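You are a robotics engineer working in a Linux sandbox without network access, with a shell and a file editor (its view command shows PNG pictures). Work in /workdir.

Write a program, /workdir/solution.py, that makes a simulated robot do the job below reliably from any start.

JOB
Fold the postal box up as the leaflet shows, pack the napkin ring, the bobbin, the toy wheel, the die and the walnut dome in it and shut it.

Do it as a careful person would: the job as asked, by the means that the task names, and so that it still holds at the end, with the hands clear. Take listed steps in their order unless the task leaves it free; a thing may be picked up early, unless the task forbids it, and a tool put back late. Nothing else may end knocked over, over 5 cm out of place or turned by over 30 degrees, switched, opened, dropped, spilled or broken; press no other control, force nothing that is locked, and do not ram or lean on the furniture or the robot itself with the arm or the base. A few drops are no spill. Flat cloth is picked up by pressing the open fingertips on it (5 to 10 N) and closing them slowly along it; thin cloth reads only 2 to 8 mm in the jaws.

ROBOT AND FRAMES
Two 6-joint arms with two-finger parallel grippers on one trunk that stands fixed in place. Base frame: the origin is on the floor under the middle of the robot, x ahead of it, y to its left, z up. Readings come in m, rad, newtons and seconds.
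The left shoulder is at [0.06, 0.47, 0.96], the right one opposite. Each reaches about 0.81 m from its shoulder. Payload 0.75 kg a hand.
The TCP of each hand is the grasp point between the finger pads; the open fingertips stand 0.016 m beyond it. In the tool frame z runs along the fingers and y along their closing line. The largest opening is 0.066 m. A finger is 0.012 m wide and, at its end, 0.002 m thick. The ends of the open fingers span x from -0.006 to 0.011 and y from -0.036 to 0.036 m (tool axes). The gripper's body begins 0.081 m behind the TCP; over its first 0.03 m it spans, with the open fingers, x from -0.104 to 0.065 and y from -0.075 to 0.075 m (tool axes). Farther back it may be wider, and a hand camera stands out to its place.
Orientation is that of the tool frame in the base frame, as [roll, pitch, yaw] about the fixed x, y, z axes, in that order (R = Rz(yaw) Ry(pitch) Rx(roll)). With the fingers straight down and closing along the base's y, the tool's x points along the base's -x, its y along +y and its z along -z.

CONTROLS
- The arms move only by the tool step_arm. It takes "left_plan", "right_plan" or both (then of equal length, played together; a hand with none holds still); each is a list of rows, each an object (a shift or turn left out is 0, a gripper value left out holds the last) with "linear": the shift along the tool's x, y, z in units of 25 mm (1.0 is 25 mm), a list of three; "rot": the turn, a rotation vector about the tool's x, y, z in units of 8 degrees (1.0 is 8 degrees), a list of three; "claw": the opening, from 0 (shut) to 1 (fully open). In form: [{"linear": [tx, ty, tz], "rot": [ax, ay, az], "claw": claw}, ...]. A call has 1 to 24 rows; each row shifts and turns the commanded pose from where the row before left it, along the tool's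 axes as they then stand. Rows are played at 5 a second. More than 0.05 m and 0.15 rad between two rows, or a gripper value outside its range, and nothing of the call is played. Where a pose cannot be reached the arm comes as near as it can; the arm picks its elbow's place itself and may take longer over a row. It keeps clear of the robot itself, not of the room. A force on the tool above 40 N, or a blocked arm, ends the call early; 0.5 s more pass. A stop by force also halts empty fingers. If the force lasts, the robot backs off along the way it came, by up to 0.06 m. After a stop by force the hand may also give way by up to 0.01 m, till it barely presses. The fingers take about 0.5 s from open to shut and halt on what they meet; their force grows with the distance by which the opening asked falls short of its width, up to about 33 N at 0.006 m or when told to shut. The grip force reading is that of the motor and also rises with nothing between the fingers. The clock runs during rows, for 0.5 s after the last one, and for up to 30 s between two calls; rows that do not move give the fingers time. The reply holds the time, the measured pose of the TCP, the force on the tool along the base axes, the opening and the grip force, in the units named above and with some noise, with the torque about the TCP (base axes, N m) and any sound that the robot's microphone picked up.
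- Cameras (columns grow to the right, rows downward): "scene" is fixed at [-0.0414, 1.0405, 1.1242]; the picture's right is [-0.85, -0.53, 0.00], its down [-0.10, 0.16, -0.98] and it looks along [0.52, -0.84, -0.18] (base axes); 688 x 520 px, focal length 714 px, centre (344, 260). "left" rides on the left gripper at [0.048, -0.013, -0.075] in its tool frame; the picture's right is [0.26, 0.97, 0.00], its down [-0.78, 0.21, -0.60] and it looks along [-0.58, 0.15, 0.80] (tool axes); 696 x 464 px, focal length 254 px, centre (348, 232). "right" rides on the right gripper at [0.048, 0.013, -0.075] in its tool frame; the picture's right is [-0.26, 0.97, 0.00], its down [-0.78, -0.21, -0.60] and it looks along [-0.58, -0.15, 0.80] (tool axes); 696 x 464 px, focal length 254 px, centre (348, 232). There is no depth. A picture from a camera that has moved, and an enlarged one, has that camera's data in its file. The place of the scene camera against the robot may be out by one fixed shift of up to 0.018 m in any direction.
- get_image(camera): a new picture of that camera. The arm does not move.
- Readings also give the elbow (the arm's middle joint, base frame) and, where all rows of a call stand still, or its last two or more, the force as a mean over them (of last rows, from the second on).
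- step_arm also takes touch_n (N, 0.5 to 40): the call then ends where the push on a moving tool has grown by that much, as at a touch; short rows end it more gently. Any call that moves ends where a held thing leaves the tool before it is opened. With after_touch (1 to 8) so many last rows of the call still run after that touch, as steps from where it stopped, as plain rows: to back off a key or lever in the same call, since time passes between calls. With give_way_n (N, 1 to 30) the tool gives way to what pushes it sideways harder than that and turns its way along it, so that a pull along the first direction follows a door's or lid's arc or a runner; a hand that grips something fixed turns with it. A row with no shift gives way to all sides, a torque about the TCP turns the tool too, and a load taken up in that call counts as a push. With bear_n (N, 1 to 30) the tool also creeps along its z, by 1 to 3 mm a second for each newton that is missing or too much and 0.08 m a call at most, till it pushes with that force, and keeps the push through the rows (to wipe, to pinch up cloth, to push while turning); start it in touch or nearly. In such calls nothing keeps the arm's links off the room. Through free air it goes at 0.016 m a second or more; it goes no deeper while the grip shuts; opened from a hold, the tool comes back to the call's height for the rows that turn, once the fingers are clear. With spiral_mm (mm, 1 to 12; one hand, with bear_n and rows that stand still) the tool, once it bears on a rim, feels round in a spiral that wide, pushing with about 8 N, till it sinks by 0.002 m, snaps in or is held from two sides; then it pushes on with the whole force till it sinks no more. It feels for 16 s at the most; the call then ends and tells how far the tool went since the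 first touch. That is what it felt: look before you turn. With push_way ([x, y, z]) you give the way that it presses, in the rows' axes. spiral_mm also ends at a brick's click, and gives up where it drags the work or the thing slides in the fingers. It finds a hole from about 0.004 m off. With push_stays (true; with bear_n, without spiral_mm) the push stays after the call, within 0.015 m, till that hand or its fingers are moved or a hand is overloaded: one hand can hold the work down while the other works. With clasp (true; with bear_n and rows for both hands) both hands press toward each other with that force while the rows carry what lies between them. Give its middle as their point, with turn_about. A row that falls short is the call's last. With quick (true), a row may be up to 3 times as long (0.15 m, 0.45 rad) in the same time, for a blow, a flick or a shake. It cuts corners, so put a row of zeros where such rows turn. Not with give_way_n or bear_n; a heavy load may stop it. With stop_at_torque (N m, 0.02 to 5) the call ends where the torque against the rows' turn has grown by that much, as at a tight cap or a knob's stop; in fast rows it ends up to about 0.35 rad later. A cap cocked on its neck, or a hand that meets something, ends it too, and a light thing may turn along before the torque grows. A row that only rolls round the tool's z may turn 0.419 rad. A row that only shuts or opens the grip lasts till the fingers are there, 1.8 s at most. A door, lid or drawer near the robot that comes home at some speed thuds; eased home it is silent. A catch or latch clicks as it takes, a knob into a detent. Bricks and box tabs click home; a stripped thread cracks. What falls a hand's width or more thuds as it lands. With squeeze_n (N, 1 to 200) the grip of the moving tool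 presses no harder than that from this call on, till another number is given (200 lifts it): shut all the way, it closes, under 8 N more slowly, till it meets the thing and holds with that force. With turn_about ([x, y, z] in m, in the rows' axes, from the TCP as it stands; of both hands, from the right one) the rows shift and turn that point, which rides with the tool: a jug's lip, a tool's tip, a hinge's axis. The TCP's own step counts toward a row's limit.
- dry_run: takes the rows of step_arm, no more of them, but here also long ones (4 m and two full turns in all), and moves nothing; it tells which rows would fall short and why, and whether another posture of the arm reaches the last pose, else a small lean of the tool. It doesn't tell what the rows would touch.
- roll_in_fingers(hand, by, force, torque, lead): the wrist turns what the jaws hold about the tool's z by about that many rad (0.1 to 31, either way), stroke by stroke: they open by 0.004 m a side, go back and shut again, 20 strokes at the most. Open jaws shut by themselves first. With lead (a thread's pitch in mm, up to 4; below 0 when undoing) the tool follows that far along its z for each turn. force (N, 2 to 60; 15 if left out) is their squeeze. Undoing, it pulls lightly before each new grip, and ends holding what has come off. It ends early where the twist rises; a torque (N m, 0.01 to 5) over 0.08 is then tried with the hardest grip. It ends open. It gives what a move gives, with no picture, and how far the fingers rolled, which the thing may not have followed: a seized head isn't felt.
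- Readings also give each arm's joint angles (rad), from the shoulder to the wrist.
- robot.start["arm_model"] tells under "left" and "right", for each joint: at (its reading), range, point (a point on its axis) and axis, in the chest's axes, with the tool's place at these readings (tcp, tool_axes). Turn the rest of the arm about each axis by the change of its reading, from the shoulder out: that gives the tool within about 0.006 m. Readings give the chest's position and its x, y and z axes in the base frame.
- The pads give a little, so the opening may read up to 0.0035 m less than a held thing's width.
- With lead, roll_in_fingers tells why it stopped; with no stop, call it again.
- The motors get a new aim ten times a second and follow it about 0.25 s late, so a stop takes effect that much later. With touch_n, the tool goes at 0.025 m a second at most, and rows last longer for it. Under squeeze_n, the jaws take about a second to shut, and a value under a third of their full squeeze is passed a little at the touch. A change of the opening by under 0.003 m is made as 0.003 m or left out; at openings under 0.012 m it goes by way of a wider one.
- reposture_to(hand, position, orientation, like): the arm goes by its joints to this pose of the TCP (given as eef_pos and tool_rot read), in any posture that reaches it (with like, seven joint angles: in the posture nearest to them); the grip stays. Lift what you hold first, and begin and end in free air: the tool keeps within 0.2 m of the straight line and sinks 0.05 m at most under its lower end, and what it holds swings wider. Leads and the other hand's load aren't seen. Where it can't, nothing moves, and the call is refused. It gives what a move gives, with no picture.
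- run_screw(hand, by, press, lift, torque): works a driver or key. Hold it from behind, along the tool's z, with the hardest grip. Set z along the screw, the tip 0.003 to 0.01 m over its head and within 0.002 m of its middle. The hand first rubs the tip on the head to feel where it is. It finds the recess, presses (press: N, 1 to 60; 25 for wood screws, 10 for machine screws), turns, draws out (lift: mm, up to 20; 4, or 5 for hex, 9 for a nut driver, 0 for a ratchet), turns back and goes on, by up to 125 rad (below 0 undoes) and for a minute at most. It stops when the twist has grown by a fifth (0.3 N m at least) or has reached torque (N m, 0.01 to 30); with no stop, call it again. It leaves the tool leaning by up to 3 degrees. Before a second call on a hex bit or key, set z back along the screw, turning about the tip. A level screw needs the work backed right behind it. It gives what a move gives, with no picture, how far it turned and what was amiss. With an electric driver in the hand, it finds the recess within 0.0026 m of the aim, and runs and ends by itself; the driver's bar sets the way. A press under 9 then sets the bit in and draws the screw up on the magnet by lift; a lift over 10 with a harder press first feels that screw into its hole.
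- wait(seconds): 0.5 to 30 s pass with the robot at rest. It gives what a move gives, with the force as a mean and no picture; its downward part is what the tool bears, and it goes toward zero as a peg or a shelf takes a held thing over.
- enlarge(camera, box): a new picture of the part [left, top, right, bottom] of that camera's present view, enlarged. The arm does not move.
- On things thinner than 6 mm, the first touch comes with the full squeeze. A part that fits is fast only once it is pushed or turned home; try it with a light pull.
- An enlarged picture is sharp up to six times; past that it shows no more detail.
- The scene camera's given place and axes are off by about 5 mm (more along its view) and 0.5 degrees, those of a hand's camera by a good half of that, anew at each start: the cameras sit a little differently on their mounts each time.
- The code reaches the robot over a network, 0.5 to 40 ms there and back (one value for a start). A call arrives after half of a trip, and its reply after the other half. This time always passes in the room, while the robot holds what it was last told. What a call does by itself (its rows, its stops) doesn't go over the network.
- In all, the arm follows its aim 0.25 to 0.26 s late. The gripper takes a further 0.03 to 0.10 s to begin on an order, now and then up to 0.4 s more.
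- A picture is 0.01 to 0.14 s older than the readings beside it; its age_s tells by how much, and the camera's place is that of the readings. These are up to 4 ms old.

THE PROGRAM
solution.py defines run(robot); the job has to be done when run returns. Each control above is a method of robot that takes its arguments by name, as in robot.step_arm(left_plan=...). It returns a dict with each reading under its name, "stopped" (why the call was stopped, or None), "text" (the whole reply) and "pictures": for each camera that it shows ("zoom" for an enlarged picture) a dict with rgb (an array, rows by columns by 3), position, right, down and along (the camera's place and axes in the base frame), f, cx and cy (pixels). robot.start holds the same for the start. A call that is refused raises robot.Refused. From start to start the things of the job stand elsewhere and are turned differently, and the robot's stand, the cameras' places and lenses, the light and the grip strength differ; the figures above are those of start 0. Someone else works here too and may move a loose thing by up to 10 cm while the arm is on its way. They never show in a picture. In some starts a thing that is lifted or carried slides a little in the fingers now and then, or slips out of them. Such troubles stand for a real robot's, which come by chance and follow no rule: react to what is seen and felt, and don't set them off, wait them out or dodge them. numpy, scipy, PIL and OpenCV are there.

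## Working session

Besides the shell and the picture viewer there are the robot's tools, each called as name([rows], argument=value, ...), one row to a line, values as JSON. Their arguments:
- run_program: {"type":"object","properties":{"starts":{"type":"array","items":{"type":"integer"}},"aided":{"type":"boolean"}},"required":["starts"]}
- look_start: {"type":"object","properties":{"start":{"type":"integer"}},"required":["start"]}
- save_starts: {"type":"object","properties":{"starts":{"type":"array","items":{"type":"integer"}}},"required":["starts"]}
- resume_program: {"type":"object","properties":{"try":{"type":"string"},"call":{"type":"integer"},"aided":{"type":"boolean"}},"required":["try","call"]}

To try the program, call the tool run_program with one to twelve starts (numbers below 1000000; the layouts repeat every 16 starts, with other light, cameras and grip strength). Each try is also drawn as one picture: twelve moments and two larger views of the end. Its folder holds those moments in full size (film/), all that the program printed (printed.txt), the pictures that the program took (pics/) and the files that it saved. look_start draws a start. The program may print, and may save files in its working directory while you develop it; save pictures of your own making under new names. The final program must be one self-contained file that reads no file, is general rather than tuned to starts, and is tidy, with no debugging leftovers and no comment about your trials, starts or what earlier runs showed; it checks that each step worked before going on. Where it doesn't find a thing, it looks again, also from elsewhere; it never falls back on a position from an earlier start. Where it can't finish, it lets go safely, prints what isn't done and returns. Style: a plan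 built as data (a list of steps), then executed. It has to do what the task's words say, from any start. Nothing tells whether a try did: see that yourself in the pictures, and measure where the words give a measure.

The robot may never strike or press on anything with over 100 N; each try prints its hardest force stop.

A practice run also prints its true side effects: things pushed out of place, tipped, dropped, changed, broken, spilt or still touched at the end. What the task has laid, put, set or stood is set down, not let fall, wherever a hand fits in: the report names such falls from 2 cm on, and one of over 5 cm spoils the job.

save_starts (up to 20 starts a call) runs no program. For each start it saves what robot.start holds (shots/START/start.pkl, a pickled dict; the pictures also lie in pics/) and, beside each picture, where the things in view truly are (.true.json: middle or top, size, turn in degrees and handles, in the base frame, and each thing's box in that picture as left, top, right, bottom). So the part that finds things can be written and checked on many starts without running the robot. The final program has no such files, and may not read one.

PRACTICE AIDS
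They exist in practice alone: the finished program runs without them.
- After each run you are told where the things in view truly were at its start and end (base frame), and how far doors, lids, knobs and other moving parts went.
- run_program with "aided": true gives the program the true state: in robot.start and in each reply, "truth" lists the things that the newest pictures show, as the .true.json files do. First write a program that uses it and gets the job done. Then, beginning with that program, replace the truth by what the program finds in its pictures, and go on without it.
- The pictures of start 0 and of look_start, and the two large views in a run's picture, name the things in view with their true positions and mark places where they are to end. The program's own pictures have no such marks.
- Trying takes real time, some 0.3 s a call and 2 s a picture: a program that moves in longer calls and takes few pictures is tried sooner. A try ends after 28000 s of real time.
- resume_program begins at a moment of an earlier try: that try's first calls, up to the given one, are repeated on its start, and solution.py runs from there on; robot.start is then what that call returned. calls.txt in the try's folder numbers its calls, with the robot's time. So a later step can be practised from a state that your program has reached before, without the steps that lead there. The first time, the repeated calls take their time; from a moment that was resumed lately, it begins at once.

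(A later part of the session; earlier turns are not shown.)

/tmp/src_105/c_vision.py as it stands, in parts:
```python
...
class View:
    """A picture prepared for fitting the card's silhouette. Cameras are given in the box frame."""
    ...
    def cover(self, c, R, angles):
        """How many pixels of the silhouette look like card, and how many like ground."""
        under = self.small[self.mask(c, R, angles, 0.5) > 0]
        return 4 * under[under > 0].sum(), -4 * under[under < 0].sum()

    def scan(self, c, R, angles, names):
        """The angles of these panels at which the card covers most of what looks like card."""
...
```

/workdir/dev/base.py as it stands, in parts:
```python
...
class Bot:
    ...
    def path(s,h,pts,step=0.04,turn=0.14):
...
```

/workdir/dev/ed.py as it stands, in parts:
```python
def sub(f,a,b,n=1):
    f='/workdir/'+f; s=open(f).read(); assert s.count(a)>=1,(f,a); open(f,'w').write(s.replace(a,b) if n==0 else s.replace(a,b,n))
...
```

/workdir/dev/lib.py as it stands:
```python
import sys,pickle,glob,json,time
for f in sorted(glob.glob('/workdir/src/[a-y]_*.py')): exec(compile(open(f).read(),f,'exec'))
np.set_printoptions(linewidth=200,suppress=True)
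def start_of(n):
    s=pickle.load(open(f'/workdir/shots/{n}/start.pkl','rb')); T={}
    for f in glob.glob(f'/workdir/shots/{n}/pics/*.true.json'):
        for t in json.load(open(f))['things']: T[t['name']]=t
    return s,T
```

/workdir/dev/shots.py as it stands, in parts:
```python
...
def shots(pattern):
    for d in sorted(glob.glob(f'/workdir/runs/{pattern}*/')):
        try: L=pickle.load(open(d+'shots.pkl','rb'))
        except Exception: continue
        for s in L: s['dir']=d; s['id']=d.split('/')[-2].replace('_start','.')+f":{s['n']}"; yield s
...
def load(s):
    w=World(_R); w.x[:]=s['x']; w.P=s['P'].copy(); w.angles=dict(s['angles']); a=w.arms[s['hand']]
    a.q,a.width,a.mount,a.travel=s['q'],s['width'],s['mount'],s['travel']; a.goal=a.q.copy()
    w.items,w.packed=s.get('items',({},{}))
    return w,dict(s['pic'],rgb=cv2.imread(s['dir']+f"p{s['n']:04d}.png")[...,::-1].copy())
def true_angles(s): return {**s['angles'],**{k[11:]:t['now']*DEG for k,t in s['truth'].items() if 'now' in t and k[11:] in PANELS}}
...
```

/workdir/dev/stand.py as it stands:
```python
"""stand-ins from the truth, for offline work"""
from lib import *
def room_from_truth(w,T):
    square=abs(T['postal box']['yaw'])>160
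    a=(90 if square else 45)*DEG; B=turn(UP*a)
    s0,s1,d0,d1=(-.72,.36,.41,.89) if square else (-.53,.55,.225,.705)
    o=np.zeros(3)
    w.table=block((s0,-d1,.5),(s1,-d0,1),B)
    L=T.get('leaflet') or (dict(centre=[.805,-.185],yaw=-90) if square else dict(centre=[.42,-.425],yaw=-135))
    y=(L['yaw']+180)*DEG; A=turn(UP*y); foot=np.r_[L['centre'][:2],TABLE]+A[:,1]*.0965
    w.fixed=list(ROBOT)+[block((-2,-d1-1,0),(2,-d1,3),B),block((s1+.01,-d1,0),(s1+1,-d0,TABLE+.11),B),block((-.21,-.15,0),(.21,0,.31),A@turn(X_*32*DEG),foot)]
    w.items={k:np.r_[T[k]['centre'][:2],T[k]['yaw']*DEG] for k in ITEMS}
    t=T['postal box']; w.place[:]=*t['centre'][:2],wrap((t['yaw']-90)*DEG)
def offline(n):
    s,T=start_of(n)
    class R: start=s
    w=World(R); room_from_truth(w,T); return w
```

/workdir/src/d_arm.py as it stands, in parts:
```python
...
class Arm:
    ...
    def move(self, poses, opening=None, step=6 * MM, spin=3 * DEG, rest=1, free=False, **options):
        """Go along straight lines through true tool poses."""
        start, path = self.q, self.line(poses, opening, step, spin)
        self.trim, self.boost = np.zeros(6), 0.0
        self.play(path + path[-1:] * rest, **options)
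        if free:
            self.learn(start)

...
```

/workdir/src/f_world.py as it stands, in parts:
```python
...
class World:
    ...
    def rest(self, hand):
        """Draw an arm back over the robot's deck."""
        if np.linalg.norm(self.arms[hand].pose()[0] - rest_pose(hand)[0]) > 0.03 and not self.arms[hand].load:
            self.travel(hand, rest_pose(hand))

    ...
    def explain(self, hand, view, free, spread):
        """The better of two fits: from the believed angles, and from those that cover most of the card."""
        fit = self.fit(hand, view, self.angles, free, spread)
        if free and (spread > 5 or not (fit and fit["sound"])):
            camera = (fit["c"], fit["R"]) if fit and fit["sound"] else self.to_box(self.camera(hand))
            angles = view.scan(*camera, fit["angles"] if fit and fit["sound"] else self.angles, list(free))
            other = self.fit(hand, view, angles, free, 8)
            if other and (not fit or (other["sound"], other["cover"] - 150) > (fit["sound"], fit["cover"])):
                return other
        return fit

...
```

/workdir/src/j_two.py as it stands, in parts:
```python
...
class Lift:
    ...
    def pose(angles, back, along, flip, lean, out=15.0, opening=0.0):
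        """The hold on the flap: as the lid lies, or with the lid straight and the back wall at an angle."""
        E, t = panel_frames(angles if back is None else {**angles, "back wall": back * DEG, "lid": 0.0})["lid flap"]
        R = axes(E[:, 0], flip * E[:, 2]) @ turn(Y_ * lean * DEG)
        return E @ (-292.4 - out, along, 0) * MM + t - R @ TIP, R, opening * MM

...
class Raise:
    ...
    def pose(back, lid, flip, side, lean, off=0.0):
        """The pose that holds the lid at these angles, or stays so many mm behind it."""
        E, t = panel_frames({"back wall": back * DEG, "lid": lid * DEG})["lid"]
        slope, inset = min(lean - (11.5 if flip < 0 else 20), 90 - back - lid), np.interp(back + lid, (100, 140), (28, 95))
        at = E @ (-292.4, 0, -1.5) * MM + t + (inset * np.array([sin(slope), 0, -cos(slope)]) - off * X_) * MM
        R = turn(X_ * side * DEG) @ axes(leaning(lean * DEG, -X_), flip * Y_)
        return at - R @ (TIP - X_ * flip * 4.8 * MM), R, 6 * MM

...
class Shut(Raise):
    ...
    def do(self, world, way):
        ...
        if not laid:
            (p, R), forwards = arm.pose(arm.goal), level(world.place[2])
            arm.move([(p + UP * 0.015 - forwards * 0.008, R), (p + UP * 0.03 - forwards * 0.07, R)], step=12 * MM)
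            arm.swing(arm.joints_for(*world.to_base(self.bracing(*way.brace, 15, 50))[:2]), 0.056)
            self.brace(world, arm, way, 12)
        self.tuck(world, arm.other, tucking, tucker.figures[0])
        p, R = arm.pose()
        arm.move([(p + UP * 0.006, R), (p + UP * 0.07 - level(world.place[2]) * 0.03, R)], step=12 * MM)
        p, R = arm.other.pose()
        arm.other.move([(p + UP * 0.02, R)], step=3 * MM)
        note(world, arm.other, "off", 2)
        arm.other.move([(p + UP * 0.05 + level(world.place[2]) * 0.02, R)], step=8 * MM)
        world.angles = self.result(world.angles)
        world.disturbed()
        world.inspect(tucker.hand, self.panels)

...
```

resume_program(try="105_start17", call=843, aided=true)

```text
start 17: the program ran to its end; ended at 1832 s after 133 calls; force stops 0; side effects: post box lid is still touched; picture: runs/108_start17/film.png
truly, at the start (base frame, m): postal box middle [0.261, -0.195, 0.741], turned 120.0 degrees; napkin ring middle [0.415, 0.015, 0.754], turned -128.0 degrees; postal box inside top [0.26, -0.195, 0.743], turned 120.0 degrees; bobbin middle [0.496, 0.049, 0.756], turned -125.0 degrees; toy wheel middle [0.463, -0.054, 0.75], turned -127.0 degrees; die middle [0.575, -0.016, 0.755], turned -102.0 degrees; walnut dome middle [0.571, -0.095, 0.754], turned -138.0 degrees; leaflet middle [0.423, -0.413, 0.873], turned -132.0 degrees; postal box left front ear middle [0.408, -0.229, 0.741], turned to -0.0 degrees (shut 90.0, open 0.0); postal box front wall middle [0.356, -0.141, 0.741], turned to -0.0 degrees (shut 90.0, open 0.0); postal box left side middle [0.313, -0.284, 0.741], turned to 0.0 degrees (shut 90.0, open 0.0); postal box wall top middle [0.377, -0.129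, 0.741], turned to -0.0 degrees (shut 90.0, open 0.0); postal box right front ear middle [0.306, -0.05, 0.741], turned to -0.0 degrees (shut 90.0, open 0.0); postal box inner wall middle [0.398, -0.117, 0.741], turned to 0.0 degrees (shut 90.0, open 0.0); postal box right side middle [0.21, -0.105, 0.741], turned to 0.0 degrees (shut 90.0, open 0.0); postal box left back ear middle [0.219, -0.337, 0.741], turned to 0.0 degrees (shut 90.0, open 0.0)
truly, at the end (base frame, m): postal box middle [0.375, -0.056, 0.741], turned 155.0 degrees; napkin ring middle [0.6, -0.231, 0.754], turned -125.0 degrees; postal box inside top [0.375, -0.058, 0.743], turned 155.0 degrees; bobbin middle [0.243, -0.401, 0.756], turned 85.0 degrees; toy wheel middle [0.329, -0.077, 0.753], turned -95.0 degrees; die middle [0.413, -0.044, 0.758], turned -148.0 degrees; walnut dome middle [0.358, -0.018, 0.757], turned -62.0 degrees; postal box lid middle [0.33, -0.155, 0.857], turned to 41.5 degrees (shut 90.0, open 0.0); postal box left lid wing middle [0.405, -0.172, 0.859], turned to 96.1 degrees (shut 90.0, open 0.0); postal box back wall middle [0.333, -0.147, 0.758], turned to 51.6 degrees (shut 90.0, open 0.0); postal box right lid wing middle [0.268, -0.109, 0.859], turned to 96.4 degrees (shut 90.0, open 0.0); postal box left back ear middle [0.392, -0.157, 0.763], turned to 88.0 degrees (shut 90.0, open 0.0); postal box right back ear middle [0.288, -0.109, 0.763], turned to 87.8 degrees (shut 90.0, open 0.0); postal box lid flap middle [0.338, -0.138, 0.946], turned to 57.3 degrees (shut 90.0, open 0.0); postal box right side middle [0.301, -0.022, 0.763], turned to 88.6 degrees (shut 90.0, open 0.0); postal box left side middle [0.45, -0.091, 0.763], turned to 88.7 degrees (shut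 90.0, open 0.0)
truly, parts that move: postal box left front ear turns from 90 (shut) to 0 (open) degrees: -0 at the start, -0 to 90.5 on the way, 89.5 at the end; postal box front wall turns from 90 (shut) to 0 (open) degrees: -0 at the start, -0 to 90.4 on the way, 89.4 at the end; postal box left side turns from 90 (shut) to 0 (open) degrees: 0 at the start, 0 to 88.7 on the way, 88.7 at the end; postal box wall top turns from 90 (shut) to 0 (open) degrees: -0 at the start, -0 to 81 on the way, 80.8 at the end; postal box right front ear turns from 90 (shut) to 0 (open) degrees: -0 at the start, -0 to 90.8 on the way, 90.4 at the end; postal box inner wall turns from 90 (shut) to 0 (open) degrees: 0 at the start, 0 to 98.2 on the way, 98.2 at the end; postal box right side turns from 90 (shut) to 0 (open) degrees: 0 at the start, 0 to 88.6 on the way, 88.6 at the end; postal box left back ear turns from 90 (shut) to 0 (open) degrees: 0 at the start, 0 to 90.1 on the way, 88 at the end
```

```bash
cd /workdir; cut -c1-170 runs/108_start17/out.txt | grep -v "  items\|doubt\|left [bdtw]" | head -130
```

```text
  851 look r n 161 good 0.99 dx [ 0.6  1.6 -0.2] err [1.8 3.9] -0.2 
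MARK 851 1602s 10s  [25] pack the toy wheel
  route from [0.284 0.294] 54 -> [0.181 0.358] 66 left cost 0.00 score 0.30 {} 
  855 look r n 95 good 1.00 dx [-0.3  0.4 -0. ] err [2.1 3.9] -0.2 
 860 drag: r tips [-47.3 -16.7 1.1] [-103.1 -21.  1.1] lag [-1.3 -1.7 0.4] F [ 9. 3. 11.] w 56.0/56.0 sq 1
 861 drag: r tips [-81.4 -31.3 1. ] [-136.6 -39.3 1. ] lag [-2. -2.3 0.5] F [ 9. 2. 13.] w 55.8/56.0 sq 0
 862 drag: r tips [-118.1 -48.4 0.8] [-171.8 -59.6 0.7] lag [-0.3 -0.6 0.7] F [ 9. 3. 15.] w 54.8/56.0 sq 0
  route from [0.197 0.354] 59 -> [0.241 0.298] 66 left cost 0.00 score 0.30 {} 
  867 look r n 83 good 1.00 dx [-0.3  0.5  0. ] err [2.7 3.7] 0.3 
 873 drag: r tips [25.9 23.2 0.9] [-30. 20.1 0.8] lag [-2.3 0.2 0.6] F [-7. -2. 10.] w 56.0/56.0 sq 2
 874 drag: r tips [47. 39.2 0.7] [-7.6 34. 0.9] lag [1.4 3.3 0.7] F [-10. -4. 17.] w 54.8/56.0 sq 0
   T 877 {box: (0.382, -0.051, 64.0, 0)}
  route from [0.237 0.305] 64 -> here left cost 0.00 score 0.30 {} 
  881 spot toy wheel 0.92 moved [ 0.8 -1.5] err [ 1.  -0.6] {'toy': 2.6, 'die': 10.1, 'wal': 6.8}
 884 took toy wheel: l tips [ 253.6 -176.  9.2] [ 214.6 -183.7 9.6] lag [-1. 3.3 -2.1] F [1. 4. 3.] w 39.8/0.0 sq 16
   T 892 {toy wheel: (0.593, 0.094, 0.75, 0)}
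  892 spot toy wheel 0.93 moved [-3.7  0. ] err [-0. -1.] {'toy': 2.2, 'die': 5.9, 'wal': 5.1}
 895 took toy wheel: l tips [ 242.3 -125.7 5. ] [ 203.6 -133.3 5. ] lag [-0.7 0.9 0.9] F [1. 6. 2.] w 39.5/0.0 sq 16
   T 899 {toy wheel: (0.334, -0.067, 0.807, 1)}
  899 look l n 84 good 0.99 dx [0.1 1.  0.1] err [2.2 3.8] 0.0 
   T 905 {toy wheel: (0.336, -0.07, 0.753, 0)}
  905 packed toy wheel 0.80 moved [ 3.7 -1.5] err [ 3.6 -3.4]
MARK 905 1706s 76s  [26] pack the die
  route from [0.237 0.306] 64 -> here left cost 0.00 score 0.22 {} 
  910 spot die 0.94 moved [0.  0.7] err [0.3 0.9] {'die': 2.7, 'wal': 6.3}
 913 took die: r tips [ 123.7 -143.8 11.5] [ 123.2 -173.1 11.7] lag [-1.9 0.2 -1.3] F [-3. 1. 1.] w 29.3/0.0 sq 16
   T 916 {die: (0.421, -0.038, 0.816, 1)}
  916 look r n 55 good 0.96 dx [-0.  0.  0.] err [2.3 3.8] 0.0 
   T 921 {die: (0.42, -0.039, 0.758, 0)}
  921 packed die 0.67 moved [-1.5 -0.7] err [3.5 1.3]
MARK 921 1736s 93s  [27] pack the walnut dome
  route from [0.237 0.306] 64 -> here left cost 0.00 score 1.16 {} 
  926 spot walnut dome 0.90 moved [0.  2.2] err [1.7 1.4] {'wal': 3.9}
 929 took walnut dome: r tips [ 55.7 -172.6 6.3] [ 43.1 -209.2 6.5] lag [-2.9 0.3 -0.6] F [-1. 1. 2.] w 38.7/0.0 sq 16
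   T 932 {walnut dome: (0.368, -0.012, 0.814, 1)}
  932 look r n 56 good 0.98 dx [-0.3 -0.  -0.2] err [2.3 4. ] 0.1 
   T 937 {walnut dome: (0.366, -0.013, 0.757, 0)}
  937 packed walnut dome 0.84 moved [ 0.7 -1.4] err [-2.2  2.9]
MARK 937 1767s 110s  [28] shut the lid
  route from [0.237 0.306] 64 -> here right cost 0.36 score 0.93 {'figures': (1, 28, 32)} 
  942 look l n 124 good 0.91 dx [ 1.4 -0.2  0. ] err [1.9 3.4] 0.1 
 947 pin: l tips [85.3 -0.2 44.8] [83.2 -0.2 46.1] lag [-0.9 0.2 1.5] F [ 1. -0. 23.] w 2.5/4.0 sq 0
 950 swing [74. 8.]: r tips [-126.8 4.6 168.2] [-126.8 -0.1 165.7] lag [ 3.4 -1. 5.2] F [-3. 2. 0.] w 5.3/6.0 sq 0
   T 951 {front wall: 90, lid: 6, right front ear: 91}
 952 swing [88. 48.]: r tips [-39.3 2.4 95.8] [-39.3 -2. 93.4] lag [-0.5 1. -1. ] F [ 1. -1. 4.] w 5.0/6.0 sq 0
   T 953 {lid: 45, right front ear: 90, back wall: 91}
 955 level: r tips [-30.8 3. 69.5] [-30.8 -1.4 67.2] lag [ 0.8 0.4 -0.8] F [-4. 2. 4.] w 5.0/6.0 sq 0
   T 958 {lid: 69}
  958 look l n 80 good 1.00 dx [-2.2 -1.  -0.1] err [1.9 5.7] 0.0 {'lid': (71, 69), 'lid flap': (55, 56)}
 960 on lid: l tips [100.2 0.9 80.9] [48.2 1. 85.8] lag [ 0.4 -0.9 1.4] F [-4. -7. -1.] w 52.2/52.0 sq 0
   T 961 {lid: 73, front wall: 89}
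 969 braced: r tips [-92.2 0.4 28.2] [-138.6 9.7 1. ] lag [ 0.6 -0. -0.6] F [ 0. 1. 19.] w 54.5/56.0 sq 0
   T 970 {lid: 72}
 972 off: l tips [103.9 2.5 101.6] [ 51.9 2.5 106.7] lag [-0.7 -1.6 1.9] F [ 0. 1. -2.] w 52.2/52.0 sq 0
   T 973 {lid: 66, back wall: 90}
MARK 976 1832s 161s  [29] press the lid home
MARK 976 1832s 161s  [30] end
```

```bash
cd /workdir && tail -7 runs/108_start17/out.txt | cut -c1-220; ls runs/108_start17/*.png | tail -5; cat src/c_vision.py | sed -n 60,238p
```

```text
   T 970 {lid: 72}
 972 off: l tips [103.9 2.5 101.6] [ 51.9 2.5 106.7] lag [-0.7 -1.6 1.9] F [ 0. 1. -2.] w 52.2/52.0 sq 0
   T 973 {lid: 66, back wall: 90}
   T 976 {lid: 42, back wall: 52, left back ear: 88, right back ear: 88, lid flap: 57, box: (0.375, -0.056, 65.0, 0), toy wheel: (0.329, -0.077, 0.753, 0), die: (0.413, -0.044, 0.758, 0), walnut dome: (0.358, -0.018, 0.7
  doubt 8.2  976 look l n 209 good 0.91 dx [10.8  0.2  0.1] err [4.3 2.4] 0.2 {'back wall': (94, 52), 'lid': (90, 42)}
MARK 976 1832s 161s  [29] press the lid home
MARK 976 1832s 161s  [30] end
runs/108_start17/s0953.png
runs/108_start17/s0956.png
runs/108_start17/s0961.png
runs/108_start17/s0970.png
runs/108_start17/s0973.png
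    def pixels(d, p):
        return project(pic, c0 + d[:3] * MM, R0 @ turn(d[3:] * 1e-3), p)[0]

    d = np.zeros(6)
    for reach in (18, 12, 6, 4, 3):
        px = pixels(d, pts)
        n = -image_normals(px, pixels(d, ahead), pixels(d, within))
        offsets = np.arange(-reach - 1, reach + 1.1, 0.25)
        values = profiles(grey, px, n, offsets)
        rise = (values[:, 8:] - values[:, :-8]) * (values[:, :-8] < 75)
        found = rise.max(1) > 20
        edge = px + n * offsets[4:-4][rise.argmax(1)][:, None]
        fit = least_squares(lambda x: np.r_[((pixels(x, pts) - edge) * n).sum(1) * found, x * 0.1], d,
                            loss="soft_l1" if reach > 6 else "cauchy", f_scale=2 if reach > 6 else 0.5)
        d = fit.x
    return (c0 + d[:3] * MM, R0 @ turn(d[3:] * 1e-3)), np.mean(found & (np.abs(fit.fun[:-6]) < 0.5))


def ramp(x, low, high):
    return np.clip((x - low) / (high - low), 0, 1)


def warmth_of(rgb):
    """Red against blue with the camera's cast taken out: the card is near 0.45, grey 0 and the table -0.45."""
    warmth = np.log((rgb[..., 0] + 4) / (rgb[..., 2] + 4))
    counts = np.histogram(warmth[rgb.mean(2) > 50], 170, (-0.85, 0.85))[0]
    counts = np.convolve(counts, np.hanning(17), "same") + 100
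    return warmth - np.float32(np.argmax(counts[15:60] * counts[105:150]) * 0.01 - 0.245)


def opened(mask, size):
    return cv2.morphologyEx(mask.astype("u1"), cv2.MORPH_OPEN, np.ones((size, size), "u1"))


def grown(mask, by):
    return cv2.dilate(mask.astype("u1"), cv2.getStructuringElement(cv2.MORPH_ELLIPSE, (2 * by + 1,) * 2))


class View:
    """A picture prepared for fitting the card's silhouette. Cameras are given in the box frame."""

    def __init__(self, pic):
        self.pic, self.size = pic, np.array(pic["rgb"].shape[1::-1])
        rgb = cv2.GaussianBlur(pic["rgb"].astype("f4"), (0, 0), 1)
        self.warmth, self.light = warmth_of(rgb), rgb.mean(2)
        noise = 6 / np.maximum(self.light, 6)
        warm = ramp(self.warmth - noise, 0.1, 0.22)
        cold = np.maximum(ramp(-self.warmth - noise, 0.04, 0.16), ramp(self.light, 110, 135) * (1 - warm))
        self.hidden, self.evidence = 0, warm - cold             # 1 for card and wood, -1 for ground, 0 for the robot
        self.hide(grown(opened(warm + cold < 0.4, 5), 3))

    def hide(self, mask):
        self.hidden = np.maximum(self.hidden, mask).astype("f4")
        self.evidence = self.evidence * (1 - self.hidden)
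        self.small = cv2.resize(self.evidence, self.size // 2, interpolation=cv2.INTER_AREA)

    def drawn(self, c, R, bodies, scale=1):
        """The silhouette of convex bodies, each given by points, in a picture of so many times the size."""
        mask = np.zeros((self.size[::-1] * scale).astype(int), "u1")
        for pts in bodies:
            depth = (pts - c) @ R[:, 2] - 0.015
            if depth.min() < 0:
                i, j = np.nonzero((depth > 0)[:, None] & (depth < 0))
                pts = np.vstack([pts[depth > 0], pts[i] + (pts[j] - pts[i]) * (depth[i] / (depth[i] - depth[j]))[:, None]])
            if len(pts):
                px = np.clip((project(self.pic, c, R, pts)[0] + 0.5) * scale - 0.5, -2e5, 2e5)
                cv2.fillConvexPoly(mask, cv2.convexHull(np.round(px * 16).astype("i4")), 1, shift=4)
        return mask

    def mask(self, c, R, angles, scale, panels=range(len(NAMES))):
        """The card's silhouette."""
        frames = list(panel_frames(angles).values())
        return self.drawn(c, R, [PANELS[NAMES[k]]["slab"] @ frames[k][0].T + frames[k][1] for k in panels], scale)

    def rim(self, c, R, angles, i):
        """Edge points on the face that lies outermost in the picture, with their outward normals there."""
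        pts, out, face = edge_points(angles, i)
        across = np.cross(np.cross(face, out), pts - c)
        across *= np.sign((across * out).sum(1) + 1e-12)[:, None]
        return pts, face * np.sign((across * face).sum(1))[:, None] * HALF, across

    def outline(self, c, R, angles, clear=1.0, every=1, scale=2):
        """The silhouette's points in sight, free of card for so many pixels: indices, offsets and normals."""
        pts, side, across = self.rim(c, R, angles, slice(None, None, every))
        i = np.tile(np.arange(len(EDGE_AT))[::every], 2)
        pts, side, across = np.r_[pts, pts], np.r_[side, -side], np.r_[across, -across]
        px, depth = project(self.pic, c, R, pts + side)
        n = (across @ R)[:, :2]
        n /= np.linalg.norm(n, axis=1)[:, None] + 1e-12
        k = np.flatnonzero((depth > 0.02) & (px > 4).all(1) & (px < self.size - 5).all(1))
        k, mask = k[self.hidden[px[k, 1].astype(int), px[k, 0].astype(int)] == 0], self.mask(c, R, angles, scale)
        clear = np.maximum(clear, 5.5 * MM * self.pic["f"] / np.maximum(depth, 0.02))
        for share in (0, 0.35, 0.7, 1):
            at = px[k] + n[k] * np.maximum(clear[k] * share, 1.6 / scale)[:, None]
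            x, y = np.clip((at + 0.5) * scale, 0, self.size * scale - 1).astype(int).T
            k = k[mask[y, x] == 0]
        return i[k], side[k], n[k]

    def slopes(self, c, R, angles, free, i, side, n):
        """Silhouette points, their pixels, and how these move outwards with the camera's pose and the free angles."""
        pts, frames = edge_points(angles, i)[0] + side, panel_frames(angles)
        px, depth = project(self.pic, c, R, pts)
        slope = np.c_[n, -(n * ((pts - c) @ R)[:, :2]).sum(1) / depth] * (self.pic["f"] / depth)[:, None] @ R.T
        twist = np.cross(pts, slope)
        columns = [-slope, -np.cross(pts - c, slope)]
        for name in free:
            (E, t), panel = frames[name], PANELS[name]
            at, axis = E @ panel["at"] + t, E @ panel["axis"]
            columns.append(((twist @ axis - slope @ cross(axis, at)) * np.isin(EDGE_PANEL[i], CARRIED[name]))[:, None])
        return pts, px, np.hstack(columns)

    def doubt(self, c, R, angles, free, screens):
        """How uncertain a picture from there would leave the free angles and the box's place, in degrees and mm."""
        pts, _, J = self.slopes(c, R, angles, free, *self.outline(c, R, angles, 5, 3, 0.5))
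        sights = c + (pts - c)[:, None] * np.linspace(0.3, 0.95, 8)[:, None]
        J = J[distance(sights, screens).min(1) > 0.004] * 0.3 * np.r_[[MM] * 3, [DEG] * (3 + len(free))]
        cov = np.linalg.inv(J.T @ J + np.diag(np.r_[8, 8, 2, 0.4, 0.4, 3, [10] * len(free)] ** -2.0))
        lever = np.c_[np.eye(3), skew(c) * DEG / MM]
        return np.sqrt(np.trace(cov[6:, 6:])) + 0.5 * np.sqrt(np.trace(lever @ cov[:6, :6] @ lever.T))

    def cover(self, c, R, angles):
        """How many pixels of the silhouette look like card, and how many like ground."""
        under = self.small[self.mask(c, R, angles, 0.5) > 0]
        return 4 * under[under > 0].sum(), -4 * under[under < 0].sum()

    def scan(self, c, R, angles, names):
        """The angles of these panels at which the card covers most of what looks like card."""
        moving = sorted({k for name in names for k in CARRIED[name]})
        still = self.mask(c, R, angles, 0.5, [k for k in range(len(NAMES)) if k not in moving])
        gain, believed = self.small * (1 - still), np.array([angles[name] for name in names])

        def score(values):
            mask = self.mask(c, R, {**angles, **dict(zip(names, values))}, 0.5, moving)
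            return cv2.mean(gain, mask)[0] * cv2.countNonZero(mask) - 0.8 * np.abs(values - believed).sum() / DEG

        def span(name, step):
            return np.arange(-28 if "ear" in name else 0, 99 if name.endswith(("t wall", "k wall", "lid")) else 127, step) * DEG

        best = max([believed, *np.array(list(product(*(span(name, 5 * len(names) - 1) for name in names))))], key=score)
        for k, name in enumerate(names * (len(names) > 1)):
            best = max([best, *(np.r_[best[:k], a, best[k + 1:]] for a in span(name, 4))], key=score)
        return {**angles, **dict(zip(names, best))}

    def steps(self, px, n, reach):
        """Where, along each normal, the card ends, and how clearly."""
        offsets = np.arange(-reach - 2, reach + 2.1, 0.5)
        values = profiles(self.warmth, px, n, offsets)
        offsets, row = offsets[3:-3], np.arange(len(px))
        drop = (values[:, :-6] - values[:, 6:]) * (values[:, :-6] > 0.1) * (profiles(self.hidden, px, n, offsets) < 0.5)
        j = (np.minimum(drop, 0.3) * np.exp(-0.5 * (offsets / reach) ** 2)).argmax(1)
        for _ in range(8):
            on, back = (drop[row, np.clip(j + d, 0, len(offsets) - 1)] > drop[row, j] for d in (1, -1))
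            j = j + on - (back & ~on)
        near = np.clip(j[:, None] + np.arange(-3, 4), 0, len(offsets) - 1)
        weight = np.maximum(drop[row[:, None], near] - 0.6 * drop[row, j][:, None], 1e-9)
        return (offsets[near] * weight).sum(1) / weight.sum(1), ramp(drop[row, j], 0.1, 0.25)

    def fit(self, c, R, angles, prior):
        """Refine the camera's pose and all angles; prior is their covariance."""
        angles, x, info = dict(angles), np.zeros(len(prior)), np.linalg.inv(prior)
        for reach in (40, 24, 14, 8, 5, 3, 3):
            i, side, n = self.outline(c, R, angles, reach / 3)
            if len(i) < 8:
                return None
            px = self.slopes(c, R, angles, (), i, side, n)[1]
            offsets, trust = self.steps(px, n, reach)
            edge = px + n * offsets[:, None]
            for k in range(4):
                pts, px, J = self.slopes(c, R, angles, NAMES[1:], i, side, n)
                miss, blur = ((edge - px) * n).sum(1), 0.7 + 0.6 * MM * self.pic["f"] / ((pts - c) @ R[:, 2])
                weight = trust / (1 + (miss / np.maximum(reach / (1 + k), blur)) ** 2) ** 2 / (blur + reach / 4) ** 2
                normal = J.T @ (J * weight[:, None]) + info
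                d = np.linalg.solve(normal, J.T @ (weight * miss) - info @ x)
                x, c, R = x + d, c + d[:3], turn(d[3:6]) @ R
                angles = {name: angles[name] + change for name, change in zip(NAMES[1:], d[6:])}
        good = (np.abs(miss) < 1.3 * blur) & (trust > 0.3)
        card, ground = self.cover(c, R, angles)
        return dict(c=c, R=R, angles=angles, x=x, cov=np.linalg.inv(normal), good=good.mean(), count=len(good),
                    cover=card - ground, sound=good.mean() > 0.8 and ground < 0.06 * card + 200)
```

```bash
cd /workdir && cat dev/shots.py | head -60; ls runs/108_start17/p09[67]*
```

```text
"""logged pictures with the state they were taken in"""
import os
from lib import *
from stand import room_from_truth
_S=pickle.load(open('/workdir/shots/3/start.pkl','rb'))
class _R: start=_S
def shots(pattern):
    for d in sorted(glob.glob(f'/workdir/runs/{pattern}*/')):
        try: L=pickle.load(open(d+'shots.pkl','rb'))
        except Exception: continue
        for s in L: s['dir']=d; s['id']=d.split('/')[-2].replace('_start','.')+f":{s['n']}"; yield s
def shot(i):
    r,n=i.split(':'); return next(s for s in shots(r.replace('.','_start')) if s['id']==i)
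def load(s):
    w=World(_R); w.x[:]=s['x']; w.P=s['P'].copy(); w.angles=dict(s['angles']); a=w.arms[s['hand']]
    a.q,a.width,a.mount,a.travel=s['q'],s['width'],s['mount'],s['travel']; a.goal=a.q.copy()
    w.items,w.packed=s.get('items',({},{}))
    return w,dict(s['pic'],rgb=cv2.imread(s['dir']+f"p{s['n']:04d}.png")[...,::-1].copy())
def true_angles(s): return {**s['angles'],**{k[11:]:t['now']*DEG for k,t in s['truth'].items() if 'now' in t and k[11:] in PANELS}}
def overlay(view,c,R,angles,im=None,col=(255,255,0)):
    im=view.pic['rgb'].copy() if im is None else im
    i,px,n,b=view.edges(c,R,angles)
    for p,k in zip(px,b): cv2.circle(im,tuple(map(int,(p*4).round())),4,(255,0,255) if k else col,-1,shift=2)
    return im
def sheet(ims,name,cols=2,scale=1):
    ims=[cv2.resize(i,None,fx=scale,fy=scale,interpolation=cv2.INTER_AREA) for i in ims]; ims+=[ims[0]*0]*(-len(ims)%cols)
    cv2.imwrite(name,np.vstack([np.hstack(ims[i:i+cols]) for i in range(0,len(ims),cols)])[...,::-1])
def label(im,t): cv2.putText(im,t,(4,22),0,.7,(0,0,0),4); cv2.putText(im,t,(4,22),0,.7,(255,255,255),1); return im
def overlay(view,c,R,angles,im=None,col=(255,255,0)):
    im=view.pic['rgb'].copy() if im is None else im
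    px=view.slopes(c,R,angles,(),*view.outline(c,R,angles))[1]
    for p in px: cv2.circle(im,tuple(map(int,(p*4).round())),4,col,-1,shift=2)
    return im
def evid(v): return np.dstack([(128+127*v.evidence).astype('u1')]*3)
def full(i):
    """a shot's world with the room from the last mark before it"""
    s=shot(i); w,pic=load(s)
    marks=sorted((int(os.path.basename(f)[4:-4]),f) for f in glob.glob(s['dir']+'mark*.pkl'))
    f=([f for n,f in marks if n<=s['n']] or [marks[0][1]])[-1]
    d,arms,*_=pickle.load(open(f,'rb')); w.table,w.fixed=d['table'],d['fixed']
    o=w.arms[s['hand']].other; o.__dict__.update(arms[o.hand])
    for h,a in w.arms.items(): a.view=View(_S['pictures'][h]); a.view.hidden=grown(finger_mask(a.view,a,OPEN),12)
    return s,w,pic
runs/108_start17/p0976.png
```

View /workdir/runs/108_start17/p0976.png

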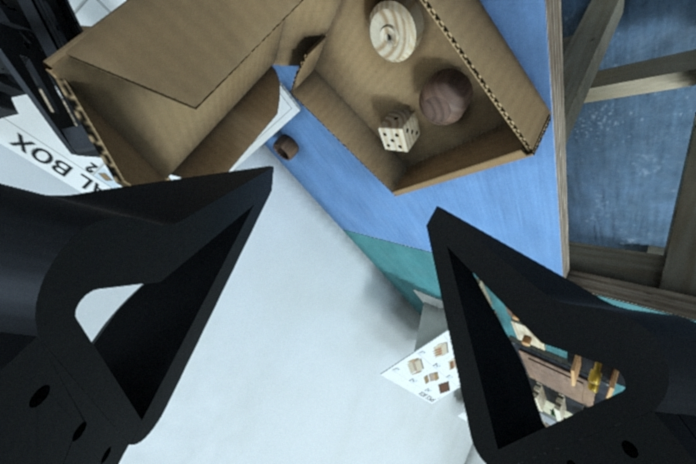

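```bash
cd /workdir && cat > /tmp/r6.py <<'E'
import sys; sys.path.insert(0,'/workdir/dev')
from shots import *
def test(s):
    w,pic=load(s); view=View(pic); hand=s['hand']; free=s['free']
    fit=w.fit(hand,view,w.angles,free,8)
    if not(fit and fit['sound']): return
    angles=view.scan(fit['c'],fit['R'],fit['angles'],list(free))
    other=w.fit(hand,view,angles,free,8)
    c,g=view.cover(fit['c'],fit['R'],angles)
    ta=true_angles(s); d=lambda a:[round(a[k]/DEG) for k in free]
    gain=(c-g-fit['cover'])/fit['cover']
    if gain>.03: print(s['id'],free[-1],'true',d(ta),'fit',d(fit['angles']),int(fit['cover']),'scan',d(angles),f'gain {gain:.2f}','other',other and (d(other['angles']),round(float(other['good']),2),bool(other['sound']),int(other['cover'])),flush=True)
    return 1
n=0
for pat in sys.argv[1:]:
    for s in shots(pat):
        if s.get('free') and s['tag']=='measure': n+=test(s) or 0
print(n)
E
(python /tmp/r6.py 108 105_start1 > /tmp/o1 &  python /tmp/r6.py 105_start2 105_start3 > /tmp/o2; wait; cat /tmp/o1 /tmp/o2)
```

```text
108.17:976 lid true [52, 42] fit [94, 90] 34909 scan [63, 27] gain 0.93 other ([53, 39], 0.77, False, 66966)
84
105.30:1127 lid true [50, 45] fit [96, 90] 20107 scan [27, 72] gain 0.50 other ([41, 56], 0.91, True, 30595)
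79
```

```bash
cd /workdir && python - <<'E'
import sys; sys.path.insert(0,'/workdir/dev')
from ed import *
f='src/f_world.py'
sub(f,'''            if other and (not fit or (other["sound"], other["cover"] - 150) > (fit["sound"], fit["cover"])):
''','''            if other and (not fit or (other["sound"], other["cover"] - 150) > (fit["sound"], fit["cover"])
                          or other["cover"] > 1.12 * fit["cover"] + 300):
''')
f='src/j_two.py'
sub(f,'''        p, R = arm.other.pose()
        arm.other.move([(p + UP * 0.02, R)], step=3 * MM)
''','''        world.rest(arm.hand)
        p, R = arm.other.pose()
        arm.other.move([(p + UP * 0.02, R)], step=3 * MM)
''')
E
```

```text
(no output)
```

resume_program(try="105_start17", call=843, aided=true)

```text
start 17: the program ran to its end; ended at 2127 s after 336 calls; force stops 0; side effects: none; picture: runs/109_start17/film.png
truly, at the start (base frame, m): postal box middle [0.261, -0.195, 0.741], turned 120.0 degrees; napkin ring middle [0.415, 0.015, 0.754], turned -128.0 degrees; postal box inside top [0.26, -0.195, 0.743], turned 120.0 degrees; bobbin middle [0.496, 0.049, 0.756], turned -125.0 degrees; toy wheel middle [0.463, -0.054, 0.75], turned -127.0 degrees; die middle [0.575, -0.016, 0.755], turned -102.0 degrees; walnut dome middle [0.571, -0.095, 0.754], turned -138.0 degrees; leaflet middle [0.423, -0.413, 0.873], turned -132.0 degrees; postal box left front ear middle [0.408, -0.229, 0.741], turned to -0.0 degrees (shut 90.0, open 0.0); postal box front wall middle [0.356, -0.141, 0.741], turned to -0.0 degrees (shut 90.0, open 0.0); postal box left side middle [0.313, -0.284, 0.741], turned to 0.0 degrees (shut 90.0, open 0.0); postal box wall top middle [0.377, -0.129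, 0.741], turned to -0.0 degrees (shut 90.0, open 0.0); postal box right front ear middle [0.306, -0.05, 0.741], turned to -0.0 degrees (shut 90.0, open 0.0); postal box inner wall middle [0.398, -0.117, 0.741], turned to 0.0 degrees (shut 90.0, open 0.0); postal box right side middle [0.21, -0.105, 0.741], turned to 0.0 degrees (shut 90.0, open 0.0); postal box left back ear middle [0.219, -0.337, 0.741], turned to 0.0 degrees (shut 90.0, open 0.0)
truly, at the end (base frame, m): postal box middle [0.387, 0.063, 0.741], turned 159.0 degrees; napkin ring middle [0.6, -0.231, 0.754], turned -125.0 degrees; postal box inside top [0.386, 0.062, 0.743], turned 159.0 degrees; bobbin middle [0.243, -0.401, 0.756], turned 85.0 degrees; toy wheel middle [0.342, 0.041, 0.753], turned 178.0 degrees; die middle [0.425, 0.076, 0.758], turned -130.0 degrees; walnut dome middle [0.367, 0.107, 0.757], turned -92.0 degrees; postal box right lid wing middle [0.274, -0.021, 0.856], turned to 96.3 degrees (shut 90.0, open 0.0); postal box lid flap middle [0.336, -0.068, 0.943], turned to 52.4 degrees (shut 90.0, open 0.0); postal box lid middle [0.338, -0.063, 0.85], turned to 36.8 degrees (shut 90.0, open 0.0); postal box right back ear middle [0.303, 0.006, 0.763], turned to 87.8 degrees (shut 90.0, open 0.0); postal box right side middle [0.31, 0.093, 0.763], turned to 88.6 degrees (shut 90.0, open 0.0); postal box back wall middle [0.35, -0.033, 0.756], turned to 41.5 degrees (shut 90.0, open 0.0); postal box left lid wing middle [0.414, -0.076, 0.856], turned to 96.0 degrees (shut 90.0, open 0.0); leaflet middle [0.423, -0.413, 0.873], turned -132.0 degrees; postal box wall top middle [0.417, 0.141, 0.785], turned to 80.3 degrees (shut 90.0, open 0.0)
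truly, parts that move: postal box left front ear turns from 90 (shut) to 0 (open) degrees: -0 at the start, -0 to 89.6 on the way, 89.5 at the end; postal box front wall turns from 90 (shut) to 0 (open) degrees: -0 at the start, -0 to 89.5 on the way, 89.4 at the end; postal box left side turns from 90 (shut) to 0 (open) degrees: 0 at the start, 0 to 88.7 on the way, 88.6 at the end; postal box wall top turns from 90 (shut) to 0 (open) degrees: -0 at the start, -0 to 81 on the way, 80.3 at the end; postal box right front ear turns from 90 (shut) to 0 (open) degrees: -0 at the start, -0 to 89.7 on the way, 89.5 at the end; postal box inner wall turns from 90 (shut) to 0 (open) degrees: 0 at the start, 0 to 98.6 on the way, 98.6 at the end; postal box right side turns from 90 (shut) to 0 (open) degrees: 0 at the start, 0 to 88.6 on the way, 88.6 at the end; postal box left back ear turns from 90 (shut) to 0 (open) degrees: 0 at the start, 0 to 90.1 on the way, 87.9 at the end
```

```bash
cd /workdir; sed -n '/\[28\]/,$p' runs/109_start17/out.txt | cut -c1-190 | head -100
```

```text
MARK 912 1729s 87s  [28] shut the lid
  route from [0.315 0.312] 53 -> here right cost 0.36 score 0.69 {'figures': (1, 28, 32)} 
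  917 look l n 109 good 0.99 dx [0.7 0.2 0.2] err [2.1 4. ] 0.4 
 923 pin: l tips [84.8 0.9 45.1] [82.4 -0.4 46.8] lag [-0.3 -0.2 1. ] F [ 1. 1. 23.] w 3.2/4.0 sq 0
 926 swing [73. 8.]: r tips [-127.1 5.4 168.6] [-127.1 -0.5 165.4] lag [ 2.5 -1.3 4.9] F [-4. 2. 0.] w 6.7/6.0 sq 0
   T 927 {front wall: 90, lid: 6}
 928 swing [88. 48.]: r tips [-38.4 3.8 97.1] [-38.4 -2.2 94. ] lag [-1.2 0.3 -1.9] F [ 1. -1. 3.] w 6.7/6.0 sq 0
   T 929 {lid: 45, front wall: 89, back wall: 91}
 931 level: r tips [-31.4 4.9 69.1] [-31.4 -0.9 66.1] lag [ 1.4 -0.8 -0.1] F [-5. 1. 4.] w 6.5/6.0 sq 0
   T 932 {lid: 69, left back ear: 90, lid flap: 56, right back ear: 90}
  934 look l n 78 good 1.00 dx [-2.4 -1.  -0. ] err [1.8 5.5] -0.4 {'lid': (71, 69), 'lid flap': (55, 56)}
 936 on lid: l tips [99.9 -0.7 84. ] [47.9 -0.8 89.1] lag [ 0.6 0.7 -1.8] F [-1. -1. 2.] w 52.2/52.0 sq 0
   T 937 {lid: 71}
 945 braced: r tips [-92.6 0.6 28.5] [-139.3 9.8 1.1] lag [ 1.1 -0.2 -0.8] F [-7. -0. 19.] w 55.0/56.0 sq 0
   T 946 {lid: 73}
 949 off: l tips [104. 1.2 96.6] [ 52. 0.9 101.8] lag [ 0.3 -0.4 2.7] F [-0. -0. -2.] w 52.2/52.0 sq 1
   T 950 {lid: 67}
   T 953 {lid flap: 57, lid: 42, box: (0.363, -0.006, 65.0, 0), toy wheel: (0.317, -0.026, 0.753, 0), die: (0.402, 0.006, 0.758, 0), walnut dome: (0.347, 0.039, 0.757, 0)}
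  doubt 8.0  953 look: no fit
   T 956 {right back ear: 88, back wall: 49}
  doubt 8.3  956 look l n 224 good 0.81 dx [-39.8  17.2   0.3] err [-1.1 -0.4] -0.4 {'back wall': (57, 49), 'lid': (33, 42)}
  route from [0.25  0.261] 65 -> here right cost 0.26 score 0.82 {'figures': (-1, 28, 32)} 
   T 961 {left back ear: 88}
  961 look l n 90 good 0.88 dx [-4.4  0.3 -0.6] err [0.4 3.3] -0.6 
 967 pin: l tips [85.8 -0.6 43.7] [82.4 -0.6 44.4] lag [-0.9 0.6 1.4] F [-1. -2. 26.] w 3.5/4.0 sq 0
 972 braced: r tips [-93.6 0.5 28.2] [-141.2 10.3 0.6] lag [ 2.5 -0.4 -0.4] F [-17. 1. 25.] w 55.8/56.0 sq 0
   T 973 {back wall: 79, lid: 44}
   T 976 {back wall: 59, lid: 42, box: (0.368, 0.008, 66.0, 0), toy wheel: (0.322, -0.012, 0.753, 0), die: (0.407, 0.02, 0.758, 0), walnut dome: (0.351, 0.053, 0.757, 0)}
  976 look: no fit
 979 on lid: l tips [100. 1.4 78.3] [48.2 1.2 83.1] lag [ 0.8 -1.3 3.3] F [-4. -6. -1.] w 52.0/52.0 sq 0
   T 980 {back wall: 57, lid: 40}
 981 tuck 13: l tips [84.7 3.5 72.1] [32.9 3.4 77.2] lag [ 0.6 -3.4 4.7] F [2. 6. 0.] w 52.0/52.0 sq 0
 982 tuck 5: l tips [70.6 3.1 74. ] [18.9 3.4 79.4] lag [ 7. -3.2 0.3] F [ 3. 6. -0.] w 52.0/52.0 sq 0
 983 tuck -2: l tips [62.1 3.9 72.7] [10.4 4.3 78.2] lag [ 8.7 -4. -0.5] F [3. 6. 0.] w 52.0/52.0 sq 0
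 984 tuck -5: l tips [61. 2. 71.8] [ 9.3 2.3 77.3] lag [ 7. -2.1 -0.5] F [4. 6. 0.] w 52.0/52.0 sq 0
 987 tucked: l tips [66.5 -0.1 70.3] [14.7 0.1 75.5] lag [1.6 0. 1.1] F [-2. -3. 0.] w 52.0/52.0 sq 0
   T 988 {back wall: 56}
 991 entered: l tips [69. 0.9 49.8] [18.5 1. 62. ] lag [ 1.5 -0.9 -0.3] F [-1. -5. -1.] w 52.0/52.0 sq 0
 993 clear: l tips [86.7 1.8 64.2] [21.2 1.5 58.2] lag [-1. -1.5 3.4] F [ 3. 6. -0.] w 65.8/66.0 sq 0
 999 home: l tips [87.1 1.1 48.2] [21.7 1.2 41.2] lag [-0. -1.1 5.2] F [-2. -3. 0.] w 65.8/66.0 sq 0
 1003 off: l tips [88.4 2. 65. ] [23. 1.8 57.7] lag [-0.5 -0.3 2.3] F [-1. 0. -3.] w 65.8/66.0 sq 0
   T 1004 {back wall: 50, box: (0.37, 0.011, 65.0, 0), toy wheel: (0.324, -0.009, 0.753, 0), die: (0.408, 0.023, 0.758, 0), walnut dome: (0.353, 0.056, 0.757, 0)}
  doubt 8.2  1007 look l n 259 good 0.83 dx [-20.8   2.5  -0.6] err [3.  1.9] -0.0 {'back wall': (51, 50), 'lid': (38, 40)}
  doubt 7.2  1009 look l n 398 good 0.82 dx [2.4 4.8 0.5] err [7.6 2.3] 1.0 {'back wall': (50, 50), 'lid': (40, 40)}
  route from [0.275 0.259] 66 -> here right cost 0.26 score 0.76 {'figures': (-1, 28, 32)} 
  1014 look l n 89 good 0.92 dx [ 2.  -3.7 -0.1] err [4.3 1.6] 1.0 
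 1020 pin: l tips [82.5 1.4 44.7] [82.5 -1.8 44.7] lag [0.7 0.1 0.8] F [ 0. 2. 18.] w 3.2/4.0 sq 0
 1025 braced: r tips [-92.6 -0.5 27.8] [-139.3 9.3 0.4] lag [ 1.2 0.6 -0. ] F [-13. 0. 30.] w 55.0/56.0 sq 0
   T 1026 {back wall: 81, left back ear: 89, right back ear: 89, lid: 43}
   T 1030 {back wall: 60, left back ear: 88, right back ear: 88, lid: 42, box: (0.375, 0.026, 66.0, 0), toy wheel: (0.329, 0.006, 0.753, 0), die: (0.413, 0.038, 0.758, 0), walnut dome: (0.35
  1030 look: no fit
 1033 on lid: l tips [100. 0. 80.7] [48.8 -0.1 85.7] lag [0.4 0.1 0.8] F [-3. -5. -1.] w 51.5/52.0 sq 0
   T 1034 {back wall: 59, lid: 41}
 1035 tuck 13: l tips [82.4 1.9 74.9] [31.2 1.6 80.1] lag [ 2.6 -1.7 1.9] F [2. 5. 1.] w 51.5/52.0 sq 0
 1036 tuck 5: l tips [69.5 2.6 74.2] [18.3 2.8 79.6] lag [ 7.8 -2.7 0.1] F [3. 6. 0.] w 51.5/52.0 sq 0
 1037 tuck -2: l tips [62.3 3.1 72.4] [11.1 3.4 77.9] lag [ 8.3 -3.2 -0.2] F [3. 5. 0.] w 51.5/52.0 sq 0
 1038 tuck -5: l tips [60.6 3. 72.1] [ 9.4 3.4 77.6] lag [ 7.1 -3.1 -0.8] F [3. 6. 0.] w 51.5/52.0 sq 0
 1041 tucked: l tips [64.4 0.9 71.2] [13.2 0.8 76.4] lag [ 3.4 -0.8 0.2] F [1. 3. 1.] w 51.5/52.0 sq 0
 1047 entered: l tips [69.1 1.9 49.4] [19. 2. 61.5] lag [ 1.2 -1.9 0.2] F [-1. -0. -2.] w 51.5/52.0 sq 0
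 1049 clear: l tips [86.1 0.8 64.4] [20.4 0.6 58.6] lag [-0.3 -0.6 3.1] F [3. 6. 1.] w 66.0/66.0 sq 0
 1055 home: l tips [87.4 0.9 48.7] [21.8 0.9 41.6] lag [-0.2 -0.8 4.8] F [ 0. -0. 0.] w 66.0/66.0 sq 0
 1059 off: l tips [86.7 -0.1 66.5] [21.1 -0.4 59.2] lag [0.9 1.1 2. ] F [-1. -1. -2.] w 66.0/66.0 sq 0
   T 1060 {back wall: 50, box: (0.376, 0.029, 67.0, 0), toy wheel: (0.33, 0.009, 0.753, 0), die: (0.415, 0.041, 0.758, 0), walnut dome: (0.358, 0.074, 0.757, 0)}
   T 1064 {lid flap: 52, lid: 36, back wall: 44}
  doubt 8.3  1064 look: no fit
  doubt 9.4  1066 look l n 319 good 0.81 dx [-20.4  -2.   -0.2] err [3.6 0.9] 0.2 {'back wall': (46, 44), 'lid': (34, 36)}
  route from [0.289 0.248] 66 -> here right cost 0.26 score 0.61 {'figures': (-1, 28, 32)} 
   T 1070 {lid: 38, back wall: 45}
  1070 look l n 94 good 0.91 dx [ 0.2 -1.   0.2] err [2.8 1.1] 0.2 
 1075 pin: l tips [86.1 -0.6 44.3] [82.2 -0.6 45.1] lag [-0.9 0.5 0.8] F [-0. -1. 21.] w 4.0/4.0 sq 0
 1081 braced: r tips [-92.7 -0.4 28.2] [-139.2 9.2 0.6] lag [ 1.2 0.6 -0.3] F [-11. -2. 31.] w 55.0/56.0 sq 0
   T 1082 {back wall: 79, left back ear: 89, lid: 43}
   T 1085 {back wall: 59, left back ear: 88, lid: 42, box: (0.381, 0.044, 67.0, 0), toy wheel: (0.335, 0.022, 0.753, 0), die: (0.419, 0.056, 0.758, 0), walnut dome: (0.362, 0.088, 0.757, 0)}
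  1085 look: no fit
 1088 on lid: l tips [99.9 -0.2 80.4] [48.2 -0.4 85.5] lag [0.7 0.4 1.1] F [-4. -7. -1.] w 52.0/52.0 sq 0
   T 1089 {back wall: 58, wall top: 80, lid: 40}
 1090 tuck 13: l tips [83.3 0.6 74.3] [31.6 0.4 79.5] lag [ 2. -0.5 2.4] F [2. 5. 0.] w 52.0/52.0 sq 0
 1091 tuck 5: l tips [69.8 3.3 74.3] [18.2 3.6 80. ] lag [ 7.6 -3.4 -0.1] F [2. 5. 0.] w 52.0/52.0 sq 0
 1092 tuck -2: l tips [62.7 3. 73.6] [11. 3.4 79.2] lag [ 8.1 -3.2 -1.5] F [3. 6. 0.] w 52.0/52.0 sq 0
 1093 tuck -5: l tips [61.1 1.5 72.1] [ 9.4 1.7 77.7] lag [ 6.9 -1.5 -0.8] F [ 3. 6. -0.] w 52.0/52.0 sq 0
 1096 tucked: l tips [63. 1.5 70. ] [11.2 1.6 75.3] lag [ 5.1 -1.5 1.4] F [-1. -1. 0.] w 52.0/52.0 sq 0
   T 1097 {back wall: 57}
 1102 entered: l tips [68.8 1.8 49.9] [18.3 2.1 62.3] lag [ 1.7 -1.9 -0.5] F [ 1. 3. -0.] w 52.0/52.0 sq 0
 1104 clear: l tips [86.4 1.6 65.2] [20.7 1.1 59.5] lag [-0.7 -1.2 2.3] F [2. 6. 1.] w 66.0/66.0 sq 0
 1110 home: l tips [88.4 2.7 48.1] [22.8 2.9 40.8] lag [-1.1 -2.7 5.5] F [ 2. 4. -0.] w 66.0/66.0 sq 0
 1114 off: l tips [87.7 2. 66.4] [22.1 2.4 59.3] lag [0.3 0.1 2. ] F [-0. -0. -3.] w 66.0/66.0 sq 0
   T 1115 {back wall: 50, box: (0.382, 0.047, 67.0, 0), toy wheel: (0.336, 0.026, 0.753, 0), die: (0.42, 0.059, 0.758, 0), walnut dome: (0.363, 0.091, 0.757, 0)}
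  doubt 8.2  1119 look l n 227 good 0.92 dx [-20.    5.4   0. ] err [ 6.6 -2.2] -0.6 {'back wall': (53, 50), 'lid': (37, 40)}
  doubt 8.3  1123 look l n 297 good 0.87 dx [-0.4 -1.8  0.7] err [ 5.5 -0.8] -0.2 {'back wall': (50, 50), 'lid': (40, 40)}
  route from [0.306 0.243] 67 -> here right cost 0.07 score 0.52 {'figures': (-1, 15, 32)} 
  1127 look l n 99 good 0.94 dx [-0.3 -1.8 -0.3] err [ 4.6 -0.5] -0.1 
 1133 pin: l tips [ 83.9 -33.3 44.1] [ 83.9 -36.5 44.1] lag [-0.6 -0.1 1.3] F [-0. 1. 22.] w 3.2/4.0 sq 0
 1138 braced: r tips [-91.9 -1.7 28.1] [-138.2 3.4 -0.3] lag [0.3 1.8 0. ] F [-5. -1. 27.] w 54.5/56.0 sq 0
   T 1139 {back wall: 82, left back ear: 89, right back ear: 89}
   T 1143 {back wall: 60, left back ear: 88, right back ear: 88, lid: 42, box: (0.386, 0.062, 68.0, 0), toy wheel: (0.341, 0.04, 0.753, 0), die: (0.423, 0.075, 0.758, 0), walnut dome: (0.366
  1143 look: no fit
 1146 on lid: l tips [100.6 0.2 81.1] [47.4 0.2 86.4] lag [ 0.7 -0.2 0.2] F [-2. -6. -1.] w 53.5/52.0 sq 0
 1148 tuck 13: l tips [82.4 0.5 74.5] [29.2 0.4 80. ] lag [ 3.6 -0.4 2. ] F [2. 5. 0.] w 53.5/52.0 sq 0
 1149 tuck 5: l tips [70.5 2.9 74. ] [17.3 2.8 79.7] lag [ 7.7 -2.8 0.1] F [3. 6. 0.] w 53.5/52.0 sq 0
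 1150 tuck -2: l tips [63.4 3.9 72. ] [10.2 4.3 77.7] lag [ 8.2 -4. 0.1] F [3. 4. 1.] w 53.5/52.0 sq 0
```

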